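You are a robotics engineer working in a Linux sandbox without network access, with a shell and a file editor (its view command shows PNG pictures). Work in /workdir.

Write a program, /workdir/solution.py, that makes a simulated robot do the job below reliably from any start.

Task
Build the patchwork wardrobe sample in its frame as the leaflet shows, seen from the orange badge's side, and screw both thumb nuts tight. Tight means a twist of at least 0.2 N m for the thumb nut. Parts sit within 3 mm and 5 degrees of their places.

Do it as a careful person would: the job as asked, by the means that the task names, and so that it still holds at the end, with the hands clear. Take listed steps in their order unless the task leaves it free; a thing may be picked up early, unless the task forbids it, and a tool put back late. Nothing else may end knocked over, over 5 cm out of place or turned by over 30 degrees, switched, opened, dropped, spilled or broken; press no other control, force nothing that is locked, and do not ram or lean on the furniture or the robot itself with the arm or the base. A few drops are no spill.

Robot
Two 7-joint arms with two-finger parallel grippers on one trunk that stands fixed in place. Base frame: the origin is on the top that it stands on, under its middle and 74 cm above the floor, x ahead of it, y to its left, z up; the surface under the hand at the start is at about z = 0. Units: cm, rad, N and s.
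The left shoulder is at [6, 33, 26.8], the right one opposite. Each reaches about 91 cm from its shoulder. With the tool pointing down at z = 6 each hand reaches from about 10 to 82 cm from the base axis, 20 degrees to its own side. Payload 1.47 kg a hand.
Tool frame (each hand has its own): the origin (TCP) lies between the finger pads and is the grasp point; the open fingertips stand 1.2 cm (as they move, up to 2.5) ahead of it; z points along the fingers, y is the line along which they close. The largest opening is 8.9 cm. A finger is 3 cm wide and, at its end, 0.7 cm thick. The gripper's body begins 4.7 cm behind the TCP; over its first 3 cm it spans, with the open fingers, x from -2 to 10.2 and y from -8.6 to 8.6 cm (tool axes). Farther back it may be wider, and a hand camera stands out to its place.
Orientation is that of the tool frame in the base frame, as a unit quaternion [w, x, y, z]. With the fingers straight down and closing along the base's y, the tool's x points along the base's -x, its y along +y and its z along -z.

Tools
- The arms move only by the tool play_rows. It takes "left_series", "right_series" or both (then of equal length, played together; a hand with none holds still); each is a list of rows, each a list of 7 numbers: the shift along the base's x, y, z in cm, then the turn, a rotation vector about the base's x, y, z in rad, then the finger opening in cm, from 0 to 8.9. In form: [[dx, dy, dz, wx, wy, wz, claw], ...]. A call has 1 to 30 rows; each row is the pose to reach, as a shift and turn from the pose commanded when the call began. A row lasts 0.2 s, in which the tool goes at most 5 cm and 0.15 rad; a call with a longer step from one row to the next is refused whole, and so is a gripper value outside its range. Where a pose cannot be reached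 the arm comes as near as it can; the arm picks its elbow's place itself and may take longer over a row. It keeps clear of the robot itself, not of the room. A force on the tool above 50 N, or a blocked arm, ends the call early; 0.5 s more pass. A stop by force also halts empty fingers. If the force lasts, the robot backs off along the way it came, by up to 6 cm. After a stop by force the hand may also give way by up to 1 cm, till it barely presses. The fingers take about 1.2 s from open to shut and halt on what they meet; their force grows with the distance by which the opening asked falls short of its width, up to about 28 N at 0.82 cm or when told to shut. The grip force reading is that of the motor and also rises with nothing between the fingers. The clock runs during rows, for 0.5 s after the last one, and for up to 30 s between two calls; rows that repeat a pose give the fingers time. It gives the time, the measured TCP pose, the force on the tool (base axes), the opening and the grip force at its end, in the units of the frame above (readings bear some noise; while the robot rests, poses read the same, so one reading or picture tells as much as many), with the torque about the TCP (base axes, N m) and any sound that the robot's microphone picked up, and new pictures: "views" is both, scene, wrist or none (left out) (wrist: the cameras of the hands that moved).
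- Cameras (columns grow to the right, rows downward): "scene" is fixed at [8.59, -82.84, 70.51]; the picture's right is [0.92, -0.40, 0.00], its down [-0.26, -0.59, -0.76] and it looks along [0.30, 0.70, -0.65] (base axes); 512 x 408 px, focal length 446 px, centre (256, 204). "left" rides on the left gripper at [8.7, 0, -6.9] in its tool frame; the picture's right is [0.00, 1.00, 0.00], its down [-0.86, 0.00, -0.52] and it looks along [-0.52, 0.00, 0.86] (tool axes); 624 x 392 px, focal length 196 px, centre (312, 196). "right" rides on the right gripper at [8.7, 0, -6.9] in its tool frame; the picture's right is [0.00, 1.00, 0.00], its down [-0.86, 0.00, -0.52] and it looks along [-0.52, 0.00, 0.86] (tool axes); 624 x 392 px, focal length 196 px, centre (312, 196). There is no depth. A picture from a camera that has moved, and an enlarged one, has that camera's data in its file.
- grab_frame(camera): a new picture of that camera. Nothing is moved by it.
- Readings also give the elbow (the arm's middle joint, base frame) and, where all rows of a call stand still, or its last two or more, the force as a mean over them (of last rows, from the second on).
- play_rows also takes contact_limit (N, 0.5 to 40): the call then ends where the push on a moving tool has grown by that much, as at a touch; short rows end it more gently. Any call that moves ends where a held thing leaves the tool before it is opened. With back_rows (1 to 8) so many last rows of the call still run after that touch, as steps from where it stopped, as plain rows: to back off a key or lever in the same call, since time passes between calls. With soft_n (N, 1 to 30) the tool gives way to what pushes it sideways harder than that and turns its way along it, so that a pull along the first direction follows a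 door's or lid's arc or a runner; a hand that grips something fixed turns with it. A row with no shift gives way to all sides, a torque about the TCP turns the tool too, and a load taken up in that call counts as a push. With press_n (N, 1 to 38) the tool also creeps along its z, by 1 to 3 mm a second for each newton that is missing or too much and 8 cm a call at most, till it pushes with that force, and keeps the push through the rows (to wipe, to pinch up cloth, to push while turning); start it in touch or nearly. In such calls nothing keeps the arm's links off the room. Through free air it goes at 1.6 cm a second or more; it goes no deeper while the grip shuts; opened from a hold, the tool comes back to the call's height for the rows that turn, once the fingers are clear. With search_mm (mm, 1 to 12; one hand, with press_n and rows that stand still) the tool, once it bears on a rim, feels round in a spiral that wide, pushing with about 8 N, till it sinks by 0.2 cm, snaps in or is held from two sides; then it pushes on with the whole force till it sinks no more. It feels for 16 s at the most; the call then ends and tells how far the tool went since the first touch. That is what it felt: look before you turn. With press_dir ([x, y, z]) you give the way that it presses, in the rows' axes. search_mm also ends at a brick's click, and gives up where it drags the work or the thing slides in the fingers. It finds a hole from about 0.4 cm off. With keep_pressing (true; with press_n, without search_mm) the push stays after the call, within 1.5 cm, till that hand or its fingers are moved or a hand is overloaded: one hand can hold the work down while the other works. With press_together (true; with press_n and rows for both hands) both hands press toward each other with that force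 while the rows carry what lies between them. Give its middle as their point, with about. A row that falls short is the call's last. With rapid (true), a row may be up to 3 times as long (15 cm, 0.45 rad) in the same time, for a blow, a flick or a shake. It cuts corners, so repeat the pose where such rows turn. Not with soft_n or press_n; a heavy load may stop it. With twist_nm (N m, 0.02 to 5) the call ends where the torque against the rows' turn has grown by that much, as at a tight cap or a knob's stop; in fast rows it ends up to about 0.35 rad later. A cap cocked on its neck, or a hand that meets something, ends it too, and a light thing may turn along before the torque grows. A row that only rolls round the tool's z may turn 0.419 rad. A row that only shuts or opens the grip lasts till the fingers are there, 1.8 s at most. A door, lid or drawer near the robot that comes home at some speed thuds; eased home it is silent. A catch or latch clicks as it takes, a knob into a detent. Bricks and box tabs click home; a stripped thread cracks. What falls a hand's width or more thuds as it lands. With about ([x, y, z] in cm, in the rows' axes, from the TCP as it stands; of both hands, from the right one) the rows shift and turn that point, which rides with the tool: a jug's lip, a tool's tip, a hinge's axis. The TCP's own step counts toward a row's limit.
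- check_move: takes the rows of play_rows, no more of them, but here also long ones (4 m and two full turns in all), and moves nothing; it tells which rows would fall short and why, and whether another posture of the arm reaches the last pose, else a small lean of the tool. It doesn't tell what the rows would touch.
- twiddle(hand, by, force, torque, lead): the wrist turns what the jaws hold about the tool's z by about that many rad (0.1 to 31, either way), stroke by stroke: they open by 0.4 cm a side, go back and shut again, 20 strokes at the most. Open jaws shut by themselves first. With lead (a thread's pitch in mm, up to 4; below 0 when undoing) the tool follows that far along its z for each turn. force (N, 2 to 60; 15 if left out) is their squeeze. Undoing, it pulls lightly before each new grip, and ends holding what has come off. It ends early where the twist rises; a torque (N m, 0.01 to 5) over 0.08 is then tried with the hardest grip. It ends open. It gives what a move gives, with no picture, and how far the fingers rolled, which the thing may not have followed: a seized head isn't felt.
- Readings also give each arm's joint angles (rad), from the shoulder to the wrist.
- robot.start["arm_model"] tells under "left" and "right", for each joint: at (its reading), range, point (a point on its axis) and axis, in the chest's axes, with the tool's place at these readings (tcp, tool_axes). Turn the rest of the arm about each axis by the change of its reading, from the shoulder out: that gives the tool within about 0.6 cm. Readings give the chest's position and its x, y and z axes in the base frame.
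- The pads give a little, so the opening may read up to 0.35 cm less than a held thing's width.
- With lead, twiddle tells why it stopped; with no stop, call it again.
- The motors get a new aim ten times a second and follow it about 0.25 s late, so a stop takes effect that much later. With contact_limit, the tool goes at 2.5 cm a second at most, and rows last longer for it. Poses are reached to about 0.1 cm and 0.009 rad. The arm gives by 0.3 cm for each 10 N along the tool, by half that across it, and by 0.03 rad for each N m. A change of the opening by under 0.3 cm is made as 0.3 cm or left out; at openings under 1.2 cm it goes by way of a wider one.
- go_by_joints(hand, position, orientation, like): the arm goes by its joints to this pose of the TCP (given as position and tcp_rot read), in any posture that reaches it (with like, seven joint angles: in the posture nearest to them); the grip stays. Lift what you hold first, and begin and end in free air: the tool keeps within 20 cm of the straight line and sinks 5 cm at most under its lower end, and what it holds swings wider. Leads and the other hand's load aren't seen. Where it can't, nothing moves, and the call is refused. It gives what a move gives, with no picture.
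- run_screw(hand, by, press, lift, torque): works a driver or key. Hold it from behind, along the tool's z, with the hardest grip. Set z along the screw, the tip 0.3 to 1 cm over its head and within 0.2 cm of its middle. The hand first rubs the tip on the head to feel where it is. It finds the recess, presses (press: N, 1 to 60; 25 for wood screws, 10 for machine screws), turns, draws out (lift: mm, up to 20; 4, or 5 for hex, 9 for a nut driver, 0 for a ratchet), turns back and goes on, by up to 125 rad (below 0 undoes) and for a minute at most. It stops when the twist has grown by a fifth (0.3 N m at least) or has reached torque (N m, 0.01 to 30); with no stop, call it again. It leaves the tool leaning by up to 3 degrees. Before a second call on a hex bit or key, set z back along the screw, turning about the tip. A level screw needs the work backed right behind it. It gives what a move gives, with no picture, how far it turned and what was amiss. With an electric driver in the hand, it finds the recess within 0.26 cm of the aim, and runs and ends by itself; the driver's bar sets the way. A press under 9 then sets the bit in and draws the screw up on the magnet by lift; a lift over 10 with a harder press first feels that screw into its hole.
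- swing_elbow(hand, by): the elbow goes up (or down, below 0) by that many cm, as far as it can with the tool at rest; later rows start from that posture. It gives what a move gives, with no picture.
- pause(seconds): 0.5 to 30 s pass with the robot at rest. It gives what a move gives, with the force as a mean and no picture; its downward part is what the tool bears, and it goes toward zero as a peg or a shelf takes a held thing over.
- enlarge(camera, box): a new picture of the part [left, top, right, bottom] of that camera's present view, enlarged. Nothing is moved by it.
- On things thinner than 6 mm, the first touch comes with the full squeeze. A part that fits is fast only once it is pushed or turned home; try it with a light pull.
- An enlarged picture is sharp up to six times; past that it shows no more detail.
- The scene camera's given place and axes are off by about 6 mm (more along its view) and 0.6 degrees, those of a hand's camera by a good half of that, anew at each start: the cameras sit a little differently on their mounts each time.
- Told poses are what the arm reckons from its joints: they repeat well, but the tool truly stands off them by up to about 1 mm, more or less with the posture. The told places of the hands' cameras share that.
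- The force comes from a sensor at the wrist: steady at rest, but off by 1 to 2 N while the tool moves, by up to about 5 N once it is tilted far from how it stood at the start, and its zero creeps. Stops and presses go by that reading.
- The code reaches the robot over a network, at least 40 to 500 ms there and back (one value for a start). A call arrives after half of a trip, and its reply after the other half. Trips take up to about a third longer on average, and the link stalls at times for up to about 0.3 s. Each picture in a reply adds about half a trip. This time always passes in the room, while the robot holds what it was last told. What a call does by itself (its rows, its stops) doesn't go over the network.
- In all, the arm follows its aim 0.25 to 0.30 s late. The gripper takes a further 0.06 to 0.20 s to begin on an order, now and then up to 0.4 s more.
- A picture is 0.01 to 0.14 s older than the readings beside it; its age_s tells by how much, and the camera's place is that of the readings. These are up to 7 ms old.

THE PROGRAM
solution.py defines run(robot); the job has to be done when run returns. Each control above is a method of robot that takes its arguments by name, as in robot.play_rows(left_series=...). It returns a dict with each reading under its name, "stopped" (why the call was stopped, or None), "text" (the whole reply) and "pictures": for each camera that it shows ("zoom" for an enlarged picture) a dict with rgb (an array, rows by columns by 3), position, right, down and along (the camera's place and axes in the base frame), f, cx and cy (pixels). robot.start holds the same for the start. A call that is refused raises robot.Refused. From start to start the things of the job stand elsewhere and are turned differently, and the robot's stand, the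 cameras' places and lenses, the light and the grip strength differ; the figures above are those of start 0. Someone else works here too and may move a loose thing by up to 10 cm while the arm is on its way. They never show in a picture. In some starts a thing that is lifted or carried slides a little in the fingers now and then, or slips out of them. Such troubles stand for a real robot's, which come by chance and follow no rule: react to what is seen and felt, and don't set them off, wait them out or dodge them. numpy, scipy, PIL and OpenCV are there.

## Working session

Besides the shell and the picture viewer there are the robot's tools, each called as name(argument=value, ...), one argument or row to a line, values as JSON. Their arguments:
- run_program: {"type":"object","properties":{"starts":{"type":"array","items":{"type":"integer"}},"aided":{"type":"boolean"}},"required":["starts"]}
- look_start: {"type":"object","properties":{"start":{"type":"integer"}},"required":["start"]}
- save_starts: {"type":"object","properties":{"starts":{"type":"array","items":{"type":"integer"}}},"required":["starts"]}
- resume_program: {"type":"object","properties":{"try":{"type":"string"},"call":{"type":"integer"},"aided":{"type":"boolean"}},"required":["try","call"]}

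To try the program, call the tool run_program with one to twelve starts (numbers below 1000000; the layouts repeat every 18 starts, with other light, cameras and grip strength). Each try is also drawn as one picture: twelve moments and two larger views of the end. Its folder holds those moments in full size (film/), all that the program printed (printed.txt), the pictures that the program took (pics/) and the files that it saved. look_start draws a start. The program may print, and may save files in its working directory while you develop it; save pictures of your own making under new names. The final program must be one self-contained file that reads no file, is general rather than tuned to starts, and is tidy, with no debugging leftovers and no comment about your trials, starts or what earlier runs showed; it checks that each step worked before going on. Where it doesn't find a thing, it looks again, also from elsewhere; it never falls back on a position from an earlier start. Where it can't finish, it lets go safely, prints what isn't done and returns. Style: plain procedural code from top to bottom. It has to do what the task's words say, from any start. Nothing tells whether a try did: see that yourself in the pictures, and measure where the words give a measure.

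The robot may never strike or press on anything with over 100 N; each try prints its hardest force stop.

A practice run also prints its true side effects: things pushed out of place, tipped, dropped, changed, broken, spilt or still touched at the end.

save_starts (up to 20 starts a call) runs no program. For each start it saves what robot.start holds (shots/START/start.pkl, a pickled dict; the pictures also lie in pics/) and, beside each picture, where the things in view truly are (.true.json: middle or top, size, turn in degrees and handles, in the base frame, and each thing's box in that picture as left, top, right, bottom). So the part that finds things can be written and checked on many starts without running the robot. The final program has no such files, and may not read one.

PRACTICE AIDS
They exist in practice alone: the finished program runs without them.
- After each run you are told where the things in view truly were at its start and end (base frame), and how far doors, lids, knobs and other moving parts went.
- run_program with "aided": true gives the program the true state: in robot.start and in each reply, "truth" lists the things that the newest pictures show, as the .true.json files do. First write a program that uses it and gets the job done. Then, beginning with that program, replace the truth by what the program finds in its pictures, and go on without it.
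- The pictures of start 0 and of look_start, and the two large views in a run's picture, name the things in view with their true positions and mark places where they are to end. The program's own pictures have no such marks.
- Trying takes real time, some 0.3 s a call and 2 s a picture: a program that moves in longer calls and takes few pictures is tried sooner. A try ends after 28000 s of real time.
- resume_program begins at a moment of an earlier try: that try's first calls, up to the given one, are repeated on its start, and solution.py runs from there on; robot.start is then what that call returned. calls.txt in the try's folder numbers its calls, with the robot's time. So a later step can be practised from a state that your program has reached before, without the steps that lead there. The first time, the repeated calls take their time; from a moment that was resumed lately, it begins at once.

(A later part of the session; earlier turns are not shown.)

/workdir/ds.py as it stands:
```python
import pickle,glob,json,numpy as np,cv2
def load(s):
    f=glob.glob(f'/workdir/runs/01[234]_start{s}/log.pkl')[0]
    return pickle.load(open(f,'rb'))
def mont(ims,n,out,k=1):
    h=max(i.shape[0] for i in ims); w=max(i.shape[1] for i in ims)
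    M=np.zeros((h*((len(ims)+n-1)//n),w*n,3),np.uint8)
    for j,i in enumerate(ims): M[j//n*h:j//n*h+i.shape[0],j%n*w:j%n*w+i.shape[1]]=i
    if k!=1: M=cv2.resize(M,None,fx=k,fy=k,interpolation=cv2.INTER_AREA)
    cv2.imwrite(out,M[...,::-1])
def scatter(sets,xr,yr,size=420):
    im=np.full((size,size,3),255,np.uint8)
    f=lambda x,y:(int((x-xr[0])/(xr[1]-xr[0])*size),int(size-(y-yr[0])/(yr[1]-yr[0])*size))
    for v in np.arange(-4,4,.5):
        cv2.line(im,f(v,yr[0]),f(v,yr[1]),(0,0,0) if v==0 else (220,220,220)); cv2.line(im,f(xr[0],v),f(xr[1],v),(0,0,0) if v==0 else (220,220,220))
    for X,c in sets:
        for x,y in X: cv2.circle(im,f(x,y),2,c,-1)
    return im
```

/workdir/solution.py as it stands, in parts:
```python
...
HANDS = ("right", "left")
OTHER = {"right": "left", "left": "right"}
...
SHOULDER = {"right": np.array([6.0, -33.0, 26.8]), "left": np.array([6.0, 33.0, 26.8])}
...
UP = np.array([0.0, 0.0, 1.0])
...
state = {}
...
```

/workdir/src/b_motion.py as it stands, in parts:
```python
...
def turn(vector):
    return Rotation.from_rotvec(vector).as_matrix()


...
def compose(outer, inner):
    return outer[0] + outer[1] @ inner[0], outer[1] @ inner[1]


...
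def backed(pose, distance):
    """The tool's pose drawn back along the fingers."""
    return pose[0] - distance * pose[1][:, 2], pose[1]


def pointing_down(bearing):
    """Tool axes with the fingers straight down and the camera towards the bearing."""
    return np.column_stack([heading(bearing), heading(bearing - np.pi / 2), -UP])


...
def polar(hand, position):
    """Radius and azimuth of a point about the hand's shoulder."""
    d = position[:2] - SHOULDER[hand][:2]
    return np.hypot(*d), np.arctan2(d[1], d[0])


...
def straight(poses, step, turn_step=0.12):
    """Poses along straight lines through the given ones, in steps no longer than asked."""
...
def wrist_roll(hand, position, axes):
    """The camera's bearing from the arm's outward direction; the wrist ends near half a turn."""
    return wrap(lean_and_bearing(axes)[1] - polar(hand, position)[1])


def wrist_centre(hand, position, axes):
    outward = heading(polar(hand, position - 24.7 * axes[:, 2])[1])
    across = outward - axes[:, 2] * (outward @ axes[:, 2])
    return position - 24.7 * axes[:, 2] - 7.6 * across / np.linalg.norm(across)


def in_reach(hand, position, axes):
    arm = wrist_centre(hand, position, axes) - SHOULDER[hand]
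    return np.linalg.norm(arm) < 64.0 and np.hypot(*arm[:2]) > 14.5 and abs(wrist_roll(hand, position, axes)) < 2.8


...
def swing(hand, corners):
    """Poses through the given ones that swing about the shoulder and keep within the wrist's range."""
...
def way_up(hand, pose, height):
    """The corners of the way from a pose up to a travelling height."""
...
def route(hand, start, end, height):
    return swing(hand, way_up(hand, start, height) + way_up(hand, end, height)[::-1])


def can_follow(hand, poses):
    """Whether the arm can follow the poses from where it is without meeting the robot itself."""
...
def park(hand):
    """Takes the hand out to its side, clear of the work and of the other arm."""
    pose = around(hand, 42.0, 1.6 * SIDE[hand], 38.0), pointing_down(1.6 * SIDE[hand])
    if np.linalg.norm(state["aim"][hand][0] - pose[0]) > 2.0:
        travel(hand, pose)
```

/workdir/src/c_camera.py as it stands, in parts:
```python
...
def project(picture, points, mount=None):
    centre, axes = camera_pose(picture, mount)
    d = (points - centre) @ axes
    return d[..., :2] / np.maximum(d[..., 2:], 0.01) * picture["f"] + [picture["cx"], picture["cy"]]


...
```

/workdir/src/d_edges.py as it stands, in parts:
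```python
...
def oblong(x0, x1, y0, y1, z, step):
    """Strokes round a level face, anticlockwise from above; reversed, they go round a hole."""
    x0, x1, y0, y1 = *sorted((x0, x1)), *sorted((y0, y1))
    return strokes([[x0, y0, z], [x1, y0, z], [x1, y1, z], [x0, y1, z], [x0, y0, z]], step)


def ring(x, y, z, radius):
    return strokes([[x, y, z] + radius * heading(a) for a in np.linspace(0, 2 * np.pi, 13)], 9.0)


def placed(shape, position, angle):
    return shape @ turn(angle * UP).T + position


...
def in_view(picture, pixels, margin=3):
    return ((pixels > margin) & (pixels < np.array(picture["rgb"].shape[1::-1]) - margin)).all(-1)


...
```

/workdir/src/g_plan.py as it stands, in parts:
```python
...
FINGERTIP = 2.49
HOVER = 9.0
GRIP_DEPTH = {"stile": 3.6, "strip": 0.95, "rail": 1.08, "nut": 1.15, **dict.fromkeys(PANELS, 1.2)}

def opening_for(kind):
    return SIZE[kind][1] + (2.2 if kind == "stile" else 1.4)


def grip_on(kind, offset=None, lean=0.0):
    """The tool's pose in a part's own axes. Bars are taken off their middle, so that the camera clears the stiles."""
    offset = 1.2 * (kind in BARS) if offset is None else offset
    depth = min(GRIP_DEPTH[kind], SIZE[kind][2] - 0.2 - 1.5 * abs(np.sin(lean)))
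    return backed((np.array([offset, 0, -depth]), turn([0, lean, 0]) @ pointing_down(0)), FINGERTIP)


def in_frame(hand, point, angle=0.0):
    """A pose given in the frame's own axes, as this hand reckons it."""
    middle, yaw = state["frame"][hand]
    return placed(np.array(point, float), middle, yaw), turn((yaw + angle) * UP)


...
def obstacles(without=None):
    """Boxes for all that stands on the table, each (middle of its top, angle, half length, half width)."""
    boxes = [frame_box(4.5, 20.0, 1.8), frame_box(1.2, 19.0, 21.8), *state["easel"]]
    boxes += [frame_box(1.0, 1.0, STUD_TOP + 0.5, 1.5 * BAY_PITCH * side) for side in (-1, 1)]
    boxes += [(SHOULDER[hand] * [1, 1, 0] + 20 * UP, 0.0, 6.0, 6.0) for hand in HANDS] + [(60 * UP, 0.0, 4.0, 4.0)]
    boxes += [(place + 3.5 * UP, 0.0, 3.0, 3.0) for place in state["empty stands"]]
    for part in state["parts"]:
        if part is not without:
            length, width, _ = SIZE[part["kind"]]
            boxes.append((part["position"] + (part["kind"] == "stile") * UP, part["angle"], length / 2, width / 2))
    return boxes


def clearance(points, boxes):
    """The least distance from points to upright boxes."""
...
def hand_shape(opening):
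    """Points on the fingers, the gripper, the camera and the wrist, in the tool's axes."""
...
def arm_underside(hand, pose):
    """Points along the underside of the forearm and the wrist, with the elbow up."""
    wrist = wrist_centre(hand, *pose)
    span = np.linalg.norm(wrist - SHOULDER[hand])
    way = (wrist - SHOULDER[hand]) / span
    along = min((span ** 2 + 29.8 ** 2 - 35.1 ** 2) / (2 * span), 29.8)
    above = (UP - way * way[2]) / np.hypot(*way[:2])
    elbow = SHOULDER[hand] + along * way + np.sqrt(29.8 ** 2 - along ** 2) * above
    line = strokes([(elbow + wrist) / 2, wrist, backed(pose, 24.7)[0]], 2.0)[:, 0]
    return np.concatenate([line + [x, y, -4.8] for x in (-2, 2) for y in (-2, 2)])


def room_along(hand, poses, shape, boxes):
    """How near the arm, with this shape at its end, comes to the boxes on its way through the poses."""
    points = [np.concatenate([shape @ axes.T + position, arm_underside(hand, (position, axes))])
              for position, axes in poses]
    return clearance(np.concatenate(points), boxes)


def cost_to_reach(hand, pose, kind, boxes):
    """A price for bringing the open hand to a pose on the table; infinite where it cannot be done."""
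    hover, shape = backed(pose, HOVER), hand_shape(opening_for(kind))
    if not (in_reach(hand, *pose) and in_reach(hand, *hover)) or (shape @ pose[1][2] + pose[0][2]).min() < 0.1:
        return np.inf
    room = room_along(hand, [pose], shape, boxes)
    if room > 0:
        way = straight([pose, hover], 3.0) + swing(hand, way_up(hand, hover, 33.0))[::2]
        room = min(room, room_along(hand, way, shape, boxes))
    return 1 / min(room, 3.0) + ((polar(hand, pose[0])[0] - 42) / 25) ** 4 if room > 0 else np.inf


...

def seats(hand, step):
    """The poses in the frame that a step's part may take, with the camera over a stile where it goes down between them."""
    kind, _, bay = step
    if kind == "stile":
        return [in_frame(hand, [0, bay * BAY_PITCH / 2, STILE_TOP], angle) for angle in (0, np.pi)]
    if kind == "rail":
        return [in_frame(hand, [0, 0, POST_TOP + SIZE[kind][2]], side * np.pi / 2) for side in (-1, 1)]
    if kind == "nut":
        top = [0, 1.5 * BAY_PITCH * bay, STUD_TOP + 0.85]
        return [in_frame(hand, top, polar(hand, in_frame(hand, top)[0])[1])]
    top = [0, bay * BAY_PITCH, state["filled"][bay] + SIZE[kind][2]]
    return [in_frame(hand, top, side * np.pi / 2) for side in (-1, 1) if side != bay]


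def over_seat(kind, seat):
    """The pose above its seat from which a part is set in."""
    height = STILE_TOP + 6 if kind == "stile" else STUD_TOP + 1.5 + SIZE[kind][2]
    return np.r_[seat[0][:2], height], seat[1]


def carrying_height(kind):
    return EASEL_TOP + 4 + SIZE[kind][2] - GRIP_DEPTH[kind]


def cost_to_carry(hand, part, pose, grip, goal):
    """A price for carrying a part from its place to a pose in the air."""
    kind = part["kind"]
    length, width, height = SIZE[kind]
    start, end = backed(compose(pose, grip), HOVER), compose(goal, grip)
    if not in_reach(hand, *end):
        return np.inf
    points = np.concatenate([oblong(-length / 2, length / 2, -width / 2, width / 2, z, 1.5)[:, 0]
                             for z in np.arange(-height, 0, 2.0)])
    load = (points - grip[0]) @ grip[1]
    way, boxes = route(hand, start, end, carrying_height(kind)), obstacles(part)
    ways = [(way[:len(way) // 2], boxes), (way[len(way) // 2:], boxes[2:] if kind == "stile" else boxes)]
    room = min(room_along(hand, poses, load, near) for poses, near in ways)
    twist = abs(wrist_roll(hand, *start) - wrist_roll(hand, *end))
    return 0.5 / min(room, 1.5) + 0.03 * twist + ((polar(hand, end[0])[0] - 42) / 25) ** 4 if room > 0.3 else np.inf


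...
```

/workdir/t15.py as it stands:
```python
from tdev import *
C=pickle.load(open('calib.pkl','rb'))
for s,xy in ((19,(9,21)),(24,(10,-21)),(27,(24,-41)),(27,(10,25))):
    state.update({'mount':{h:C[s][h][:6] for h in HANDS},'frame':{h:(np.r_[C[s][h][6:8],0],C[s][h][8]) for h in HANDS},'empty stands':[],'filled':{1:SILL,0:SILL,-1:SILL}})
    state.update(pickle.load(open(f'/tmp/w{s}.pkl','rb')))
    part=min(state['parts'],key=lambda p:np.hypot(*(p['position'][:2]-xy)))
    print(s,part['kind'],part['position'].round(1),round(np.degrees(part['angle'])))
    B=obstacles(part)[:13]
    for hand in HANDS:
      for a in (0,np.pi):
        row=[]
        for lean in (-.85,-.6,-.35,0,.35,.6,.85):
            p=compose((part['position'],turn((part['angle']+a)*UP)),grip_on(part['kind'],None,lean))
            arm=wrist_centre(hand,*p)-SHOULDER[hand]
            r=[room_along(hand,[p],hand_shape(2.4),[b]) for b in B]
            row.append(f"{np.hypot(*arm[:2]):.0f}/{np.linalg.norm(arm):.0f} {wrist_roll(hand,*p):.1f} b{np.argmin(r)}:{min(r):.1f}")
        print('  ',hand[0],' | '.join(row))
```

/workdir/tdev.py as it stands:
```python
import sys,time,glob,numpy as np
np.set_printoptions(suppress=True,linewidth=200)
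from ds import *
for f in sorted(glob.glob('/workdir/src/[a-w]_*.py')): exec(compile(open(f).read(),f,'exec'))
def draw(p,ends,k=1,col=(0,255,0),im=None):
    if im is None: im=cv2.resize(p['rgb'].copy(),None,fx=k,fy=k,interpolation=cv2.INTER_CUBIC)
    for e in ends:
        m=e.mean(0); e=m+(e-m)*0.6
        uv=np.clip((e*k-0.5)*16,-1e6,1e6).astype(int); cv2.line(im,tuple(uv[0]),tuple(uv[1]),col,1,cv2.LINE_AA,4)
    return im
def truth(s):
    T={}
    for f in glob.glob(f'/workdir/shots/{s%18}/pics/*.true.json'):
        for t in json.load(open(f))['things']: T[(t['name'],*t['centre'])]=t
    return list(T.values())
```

```bash
cd /workdir; sed -i 's/    along = min((span \*\* 2 + 29.8 \*\* 2 - 35.1 \*\* 2) \/ (2 \* span), 29.8)/    along = np.clip((span ** 2 + 29.8 ** 2 - 35.1 ** 2) \/ (2 * span), -29.8, 29.8)/' src/g_plan.py; python3 t15.py
cat > t16.py <<'E'
from tdev import *
C=pickle.load(open('calib.pkl','rb'))
out=[]
for s in (19,27):
    state.update({'mount':{h:C[s][h][:6] for h in HANDS}})
    pics=[p for t_,p in load(s) if t_ in('survey','cwide')]
    tgt=np.array([5,12,5.])
    c=sorted([p for p in pics if in_view(p,project(p,tgt),60)],key=lambda p:np.linalg.norm(p['position']-tgt))
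    p=c[0]; im=None
    for R,x,y,zs in ((4.5,6,33,(0,5,10,15,20)),(3,0,0,(0,5,10,15,20,25))):
        for z in zs: im=draw(p,project(p,ring(x,y,z,R)),1,im=im)
    out.append(im)
mont(out,2,'/tmp/a.png')
E
python3 t16.py
```

```text
19 strip [ 9.  20.8  1.2] 78
   r 30/33 -0.2 b12:-3.3 | 34/34 -0.2 b12:-1.3 | 39/39 -0.2 b11:-2.6 | 47/47 -0.1 b11:-3.1 | 57/57 -0.1 b11:-4.3 | 64/64 -0.1 b11:-5.8 | 70/70 -0.1 b11:-5.7
   r 68/68 3.0 b11:-5.8 | 62/62 3.0 b11:-4.7 | 55/55 3.0 b11:-2.3 | 45/45 3.0 b12:1.7 | 36/36 3.0 b12:0.7 | 31/32 3.0 b12:-3.1 | 27/30 3.0 b12:-3.3
   l 26/26 2.7 b12:-3.3 | 20/20 2.7 b12:-1.3 | 13/13 2.7 b11:-2.6 | 4/4 2.6 b11:-3.1 | 2/2 2.6 b11:-4.3 | 1/2 2.6 b11:-5.8 | 6/7 2.6 b11:-5.7
   l 4/6 -0.5 b11:-5.8 | 2/2 -0.5 b11:-4.7 | 1/2 -0.4 b11:-2.3 | 6/6 -0.4 b11:2.6 | 15/15 -0.4 b12:1.8 | 22/22 -0.4 b12:-3.1 | 28/28 -0.4 b12:-3.3
24 strip [ 10.5 -21.1   1.2] 107
   r 6/7 0.7 b10:-3.8 | 2/2 0.7 b10:-3.9 | 0/1 0.6 b10:-2.6 | 6/6 0.6 b10:1.9 | 15/15 0.6 b12:2.4 | 21/21 0.5 b12:-2.1 | 27/28 0.5 b12:-3.7
   r 25/25 -2.5 b12:-3.5 | 19/19 -2.5 b12:-1.4 | 13/13 -2.5 b10:-1.5 | 4/4 -2.4 b10:-1.2 | 0/0 -2.4 b10:-3.9 | 3/3 -2.3 b10:-3.9 | 8/9 -2.3 b10:-4.0
   l 68/68 -2.9 b10:-3.8 | 62/62 -2.9 b10:-3.9 | 55/55 -2.9 b10:-2.6 | 46/46 -2.9 b10:1.9 | 37/37 -2.9 b12:1.1 | 32/33 -2.9 b12:-2.1 | 28/31 -2.9 b12:-3.7
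   l 30/33 0.2 b12:-3.5 | 34/35 0.2 b12:-1.4 | 39/39 0.2 b10:-1.5 | 48/48 0.2 b10:-1.2 | 57/58 0.2 b10:-3.9 | 64/64 0.2 b10:-3.9 | 71/71 0.2 b10:-4.0
27 stile [ 24.5 -41.5  19.4] 81
   r 27/29 1.9 b10:9.1 | 22/26 1.9 b10:8.6 | 17/24 1.9 b10:8.3 | 13/21 1.8 b10:8.1 | 12/19 1.8 b10:8.1 | 15/20 1.8 b1:6.9 | 18/20 1.8 b8:4.6
   r 18/20 -1.4 b8:4.6 | 15/20 -1.4 b10:8.2 | 12/19 -1.3 b10:8.1 | 13/21 -1.3 b10:8.1 | 17/24 -1.3 b10:8.3 | 22/26 -1.2 b10:8.6 | 27/29 -1.2 b10:9.1
   l 91/91 2.8 b10:9.1 | 85/86 2.8 b10:8.6 | 78/80 2.7 b10:8.3 | 69/71 2.7 b10:8.1 | 61/62 2.7 b10:8.1 | 56/57 2.7 b1:6.9 | 53/53 2.7 b8:3.8
   l 53/53 -0.4 b8:3.8 | 56/57 -0.4 b10:8.2 | 61/62 -0.4 b10:8.1 | 69/71 -0.4 b10:8.1 | 78/80 -0.4 b10:8.3 | 85/86 -0.4 b10:8.6 | 91/91 -0.4 b10:9.1
27 low [ 9.5 25.3  2.8] 3
   r 52/52 -1.5 b11:-3.3 | 51/51 -1.5 b11:-3.4 | 50/50 -1.5 b11:-3.4 | 51/51 -1.4 b11:-3.4 | 53/53 -1.4 b11:-1.6 | 55/55 -1.4 b11:-1.3 | 57/57 -1.4 b1:-1.2
   r 56/56 1.7 b11:-1.8 | 54/54 1.7 b11:-2.3 | 52/52 1.7 b11:-3.3 | 51/51 1.7 b11:-3.4 | 51/51 1.6 b11:-3.4 | 51/51 1.6 b11:-3.3 | 53/53 1.6 b11:-3.2
   l 13/13 1.3 b11:-3.3 | 7/7 1.2 b11:-3.4 | 2/3 1.2 b11:-3.4 | 1/2 1.1 b11:-3.9 | 9/9 1.0 b11:-1.6 | 15/15 0.9 b11:-1.3 | 21/21 0.9 b11:-0.7
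   l 18/19 -2.0 b11:-1.8 | 13/13 -2.0 b11:-2.3 | 6/7 -1.9 b11:-3.3 | 1/2 -1.8 b11:-4.9 | 3/4 -1.7 b11:-3.4 | 9/9 -1.6 b11:-3.3 | 15/15 -1.6 b11:-3.2
```

View /tmp/a.png

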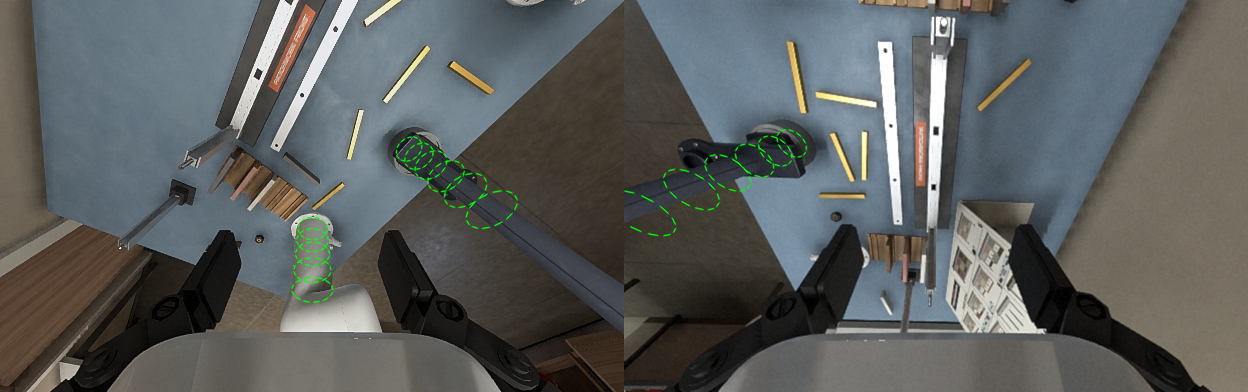

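```bash
cd /workdir; python3 - <<'E'
s=open('src/g_plan.py').read()
s=s.replace('''    boxes += [(SHOULDER[hand] * [1, 1, 0] + 20 * UP, 0.0, 6.0, 6.0) for hand in HANDS] + [(60 * UP, 0.0, 4.0, 4.0)]
''','''    boxes += [(SHOULDER[hand] + 3 * UP, angle, 4.5, 2.6) for hand in HANDS for angle in np.arange(3) * np.pi / 3]
    boxes += [(11 * UP, 0.0, 4.5, 4.5), (60 * UP, 0.0, 2.5, 2.5)]
''')
a=s.index("def opening_for"); b=s.index("def in_frame")
s=s[:a]+'''def grip_on(kind, offset=None, lean=0.0, twist=0.0):
    """How to take a part: the opening, and the tool's pose in the part's axes as it comes and once it holds.

    Bars are taken off their middle, so that the camera clears the stiles. The closing jaws undo a twist.
    """
    offset = 1.2 * (kind in BARS) if offset is None else offset
    depth = min(GRIP_DEPTH[kind], SIZE[kind][2] - 0.2 - 1.5 * abs(np.sin(lean)))
    tip, axes = np.array([offset, 0, -depth]), turn([0, lean, 0]) @ pointing_down(0)
    return dict(opening=SIZE[kind][1] + (2.2 if kind == "stile" else 1.4) + 3.3 * abs(twist),
                coming=backed((tip, turn(twist * UP) @ axes), FINGERTIP), holding=backed((tip, axes), FINGERTIP),
                cost=2 * abs(lean) + 4 * abs(twist) + 0.1 * abs(offset))


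'''+s[b:]
a=s.index("def cost_to_reach"); b=s.index("def seats")
s=s[:a]+'''def cost_to_reach(hand, pose, opening, boxes):
    """A price for bringing the open hand to a pose on the table; infinite where it cannot be done."""
    hover, shape = backed(pose, HOVER), hand_shape(opening)
    if not (in_reach(hand, *pose) and in_reach(hand, *hover)) or (shape @ pose[1][2] + pose[0][2]).min() < 0.1:
        return np.inf
    room = room_along(hand, [pose], shape, boxes)
    if room > 0:
        way = straight([pose, hover], 3.0) + swing(hand, way_up(hand, hover, 33.0))[::2]
        room = min(room, room_along(hand, way, shape, boxes))
    return 1 / min(room, 3.0) + strain(hand, pose) if room > 0 else np.inf


def strain(hand, pose):
    """A price for working very near or very far."""
    return ((np.linalg.norm(wrist_centre(hand, *pose) - SHOULDER[hand]) - 39) / 25) ** 4


def pose_of(part, turned):
    return part["position"], turn((part["angle"] + turned) * UP)


def ways_to_take(part, grips):
    """All ways in which a part can be picked up, the best first."""
    boxes, ways = obstacles(part), []
    for hand in HANDS:
        for turned in np.arange(0, 6.2, np.pi / 4 if part["kind"] == "nut" else np.pi):
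            for grip in grips:
                cost = cost_to_reach(hand, compose(pose_of(part, turned), grip["coming"]), grip["opening"], boxes)
                ways.append(dict(grip, cost=grip["cost"] + cost, hand=hand, part=part, turned=turned))
    return sorted((way for way in ways if way["cost"] < np.inf), key=lambda way: way["cost"])


'''+s[b:]
a=s.index("def cost_to_carry")
s=s[:a]+'''def cost_to_carry(way, goal):
    """A price for carrying a part, taken in this way, to a pose in the air."""
    hand, part, grip = way["hand"], way["part"], way["holding"]
    length, width, height = SIZE[part["kind"]]
    start, end = backed(compose(pose_of(part, way["turned"]), way["coming"]), HOVER), compose(goal, grip)
    if not in_reach(hand, *end):
        return np.inf
    points = np.concatenate([oblong(-length / 2, length / 2, -width / 2, width / 2, z, 1.5)[:, 0]
                             for z in np.arange(-height, 0, 2.0)])
    poses = route(hand, start, end, carrying_height(part["kind"]))
    high = [pose for pose in poses if polar(hand, pose[0]) != polar(hand, poses[-1][0]) or pose[0][2] > 40]
    room = room_along(hand, high, (points - grip[0]) @ grip[1], obstacles(part))
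    twist = abs(wrist_roll(hand, *start) - wrist_roll(hand, *end))
    return 0.5 / min(room, 1.5) + 0.03 * twist + strain(hand, end) if room > 0.3 else np.inf


def direct_plans(step, part):
    """All ways to take a part straight to its seat."""
    twists = (0, 0.3, -0.3) if part["rest"] == "table" and step[0] in BARS else (0,)
    plans = [dict(way, cost=way["cost"] + cost_to_carry(way, over_seat(step[0], seat)), step=step, seat=seat)
             for way in ways_to_take(part, [grip_on(step[0], twist=twist) for twist in twists])
             for seat in seats(way["hand"], step)]
    return [plan for plan in plans if plan["cost"] < np.inf]


def spots_for(part, step):
    """The part as it would stand at free places from which it can go straight to its seat, the handiest first."""
    boxes = obstacles(part)
    for spot in sorted(state["free spots"], key=lambda spot: max(abs(polar(hand, spot)[0] - 42) for hand in HANDS)):
        for angle in np.arange(4) * np.pi / 4:
            moved = dict(part, position=spot + SIZE[part["kind"]][2] * UP, angle=angle, rest="table")
            line = placed(np.linspace([-0.5, 0, 0], [0.5, 0, 0], 30) * SIZE[part["kind"]][0], spot, angle)
            if clearance(line, boxes) > 4 and any(plan["cost"] < 2 for plan in direct_plans(step, moved)):
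                yield moved


def place_to_put(way, spots):
    """The first of the spots at which a part taken in this way can be set down, and its pose there; or None."""
    for moved in spots:
        for pose in (pose_of(moved, 0), pose_of(moved, np.pi)):
            if cost_to_reach(way["hand"], compose(pose, way["holding"]), way["opening"], obstacles(way["part"])) < 2:
                return dict(way, moved=moved, seat=pose)
    return None


def can_take(way):
    """Asks the robot whether the hand gets to a part, with the other hand out of its way."""
    hand, pick = way["hand"], compose(pose_of(way["part"], way["turned"]), way["coming"])
    park(OTHER[hand])
    return can_follow(hand, route(hand, state["aim"][hand], backed(pick, HOVER), 33.0) + [pick])


def parts_for(step):
    return [part for part in state["parts"] if (part["kind"], part["colour"]) == step[:2]]


def plan_direct(steps):
    """The best plan for any of these steps, or None."""
    plans = [plan for step in steps for part in parts_for(step) for plan in direct_plans(step, part)]
    return next((plan for plan in sorted(plans, key=lambda plan: plan["cost"]) if can_take(plan)), None)


def plan_detour(steps):
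    """A plan to move a part that cannot go straight to its seat to a handier spot, or None."""
    for step in steps:
        for part in parts_for(step) * (step[0] != "stile"):
            grips = [grip_on(step[0], offset, lean, twist)
                     for offset in ((1.2, -3.5, 3.5) if step[0] in BARS else (0,))
                     for lean in (0, 0.35, -0.35, 0.6, -0.6, 0.85, -0.85)
                     for twist in ((0, 0.3, -0.3) if part["rest"] == "table" and step[0] in BARS else (0,))]
            spots = list(islice(spots_for(part, step), 12))
            for way in ways_to_take(part, grips):
                plan = place_to_put(way, spots)
                if plan and can_take(plan):
                    return dict(plan, step=step)
    return None


'''
open('src/g_plan.py','w').write(s)
s=open('src/b_motion.py').read()
s=s.replace('''    return np.linalg.norm(arm) < 64.0 and np.hypot(*arm[:2]) > 14.5 and abs(wrist_roll(hand, position, axes)) < 2.8''',
'''    return (15.0 < np.linalg.norm(arm) < 64.0 and np.hypot(*arm[:2]) > 11.0
            and abs(wrist_roll(hand, position, axes)) < 2.8)''')
open('src/b_motion.py','w').write(s)
s=open('t14.py').read()
a=s.index("            if p:"); 
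s=s[:a]+'''            if p:
                part,step=p['part'],p['step']
                txt+=f" {step[0][:3]}{p['hand'][0].upper()}{p['cost']:.1f}"+'~'*(p['opening']>3.3 and step[0] in BARS)
                g.remove(step); state['parts']=[q for q in state['parts'] if q is not part]
                if step[0] in BARS: state['filled'][step[2]]+=SIZE[step[0]][2]
                if step[0]=='stile': state['empty stands'].append(part['position']*[1,1,0])
                continue
            p=plan_detour(g)
            if p:
                part,moved=p['part'],p['moved']
                txt+=f" [{part['kind']}{part['position'][:2].round()}->{moved['position'][:2].round()} {p['hand'][0]} {np.arcsin(p['holding'][1][0,2]):.2f} {p['cost']:.1f}]"
                state['parts']=[q for q in state['parts'] if q is not part]+[moved]
                continue
            txt+=f" FAIL{g}{[q['position'].round() for st in g for q in parts_for(st)]}"; break
    print(txt,round(time.time()-t))
'''
open('t14.py','w').write(s)
E
export OMP_NUM_THREADS=1 OPENBLAS_NUM_THREADS=1; (python3 t14.py 18 19 20 21 22 23 24 25 26 > /tmp/o1 2>&1 &  python3 t14.py 27 28 29 30 31 32 33 34 35 > /tmp/o2 2>&1; wait); cat /tmp/o1 /tmp/o2 | sed -E 's/ [a-z]{3}[LR][01]\.[0-9]( |$)/ /g; s/ [a-z]{3}[LR][01]\.[0-9]( |$)/ /g'
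```

```text
18 easel [ 58. -32.] 0.02 spots 297: FAIL[('stile', 'metal', 1)][array([47., 47., 19.])] strR0.8 lowL1.4 medL2.1 talR1.2 lowR2.6 FAIL[('low', 'dark', 0)][] 6
19 easel [83. 35.] -0.02 spots 356: FAIL[('stile', 'metal', 1), ('stile', 'metal', -1)][array([42., 41., 19.]), array([42., 41., 19.])] strL0.8 talR1.5 medL2.5 strR2.8~ [strip[  1. -16.]->[47.  4.] l -0.35 1.4] talL1.9 raiL2.9 [nut[18. 45.]->[47.  4.] l -0.35 1.5] 12
20 easel [ 66. -61.] -0.02 spots 341: medR1.0 strR2.0 strL1.4 [strip[ 46. -49.]->[14. -0.] r 0.35 1.8] [strip[ 10. -43.]->[14. -0.] r 0.85 2.7] talR1.0 8
21 easel [ 66. -50.] 0.06 spots 348: FAIL[('stile', 'metal', 1)][array([41., 35., 19.])] [tall[44. 23.]->[ 5. 11.] l 0.00 0.7] [medium[39. 23.]->[ 23. -19.] l 0.00 0.7] strL0.8 medL2.4 lowL1.8 talL2.3 [low[ 18. -45.]->[53.  5.] r -0.35 1.6] nutL0.8 13
22 easel [ 65. -49.] -0.02 spots 326: medL1.1 strR1.0 medR2.1 lowR0.9 nutR0.9 6
23 easel [ 63. -57.] 0.02 spots 311: medR1.1 strL1.0 strR1.2 strR7.6 lowL2.0 6
24 easel [ 61. -43.] -0.18 spots 310: medL1.1 strR1.1 [medium[ 26. -35.]->[23. -1.] l 0.00 2.2] strL2.4 raiR1.1 [nut[ 19. -49.]->[23. -1.] r -0.35 1.2] 10
25 easel [ 64. -44.] 0.02 spots 305: FAIL[('stile', 'metal', 1)][array([52., 34., 19.])] strR0.8 talR1.1 medR2.5 strR2.0 [low[19. 38.]->[11. -6.] l -0.35 1.8] nutL0.9 9
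26 easel [ 64. -36.] 0.02 spots 331: FAIL[('stile', 'metal', 1)][array([43., 50., 19.])] strL0.8 medL2.2 [low[21. 48.]->[11.  6.] l -0.35 1.3] strR1.5 raiR3.5 9
27 easel [ 46. -34.] -0.02 spots 286: medL1.3 strL0.9 medL2.2 [low[20. 42.]->[44.  1.] l -0.35 1.7] strL1.6 [low[10. 25.]->[44.  1.] r -0.35 1.5] nutL1.4 10
28 easel [ 65. -44.] -0.02 spots 334: FAIL[('stile', 'metal', -1)][array([ 48., -47.,  19.])] strR0.8 talR1.1 medR2.6 lowL1.0 [low[21. 45.]->[23. 16.] l -0.35 1.3] [nut[ 21. -48.]->[ 8. -8.] r -0.35 1.2] [nut[22. 38.]->[ 8. -8.] r 0.35 1.3] 13
29 easel [ 63. -50.] -0.02 spots 317: medL1.1 strR1.0 medR2.6 lowL0.9 [low[ 11. -48.]->[ 53. -10.] r -0.35 1.6] [nut[ 50. -29.]->[ 53. -10.] r 0.60 2.0] 11
30 easel [ 57. -31.] 0.02 spots 346: FAIL[('stile', 'metal', 1), ('stile', 'metal', -1)][array([ 41., -31.,  19.]), array([37., 52., 19.]), array([ 41., -31.,  19.]), array([37., 52., 19.])] strL0.8 talL1.1 medL2.1 strR2.5~ raiR1.3 6
31 easel [ 62. -19.] -0.18 spots 305: medL1.1 strR1.1 medL2.0 strL2.0 [strip[24. 39.]->[23.  5.] r 0.35 1.6] [strip[14. 47.]->[23.  5.] l -0.35 1.6] lowL1.7 [nut[19. 34.]->[23.  5.] r 0.00 0.9] 11
32 easel [ 64. -39.] 0.06 spots 311: medL1.2 strL0.8 medL2.4 [low[18. 43.]->[ 20. -11.] l -0.35 1.8] strL1.0 raiR0.9 10
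33 easel [ 66. -27.] 0.02 spots 352: medL1.1 strL1.0 medL2.0 [strip[25. 32.]->[53. -2.] r 0.00 1.0] lowL1.0 [nut[ 50. -26.]->[53. -2.] r 0.00 0.7] 12
34 easel [ 65. -70.] -0.02 spots 325: talR1.1 strL1.4 medR2.2 [low[ 19. -33.]->[14.  6.] l 0.00 0.9] strL4.2 [strip[ 22. -42.]->[14.  6.] r -0.35 2.0] lowR1.1 nutR2.3 9
35 easel [ 59. -33.] -0.02 spots 362: FAIL[('stile', 'metal', -1)][array([ 41., -32.,  19.])] strL0.8 talR1.2 strR1.4 raiR1.8 6
```

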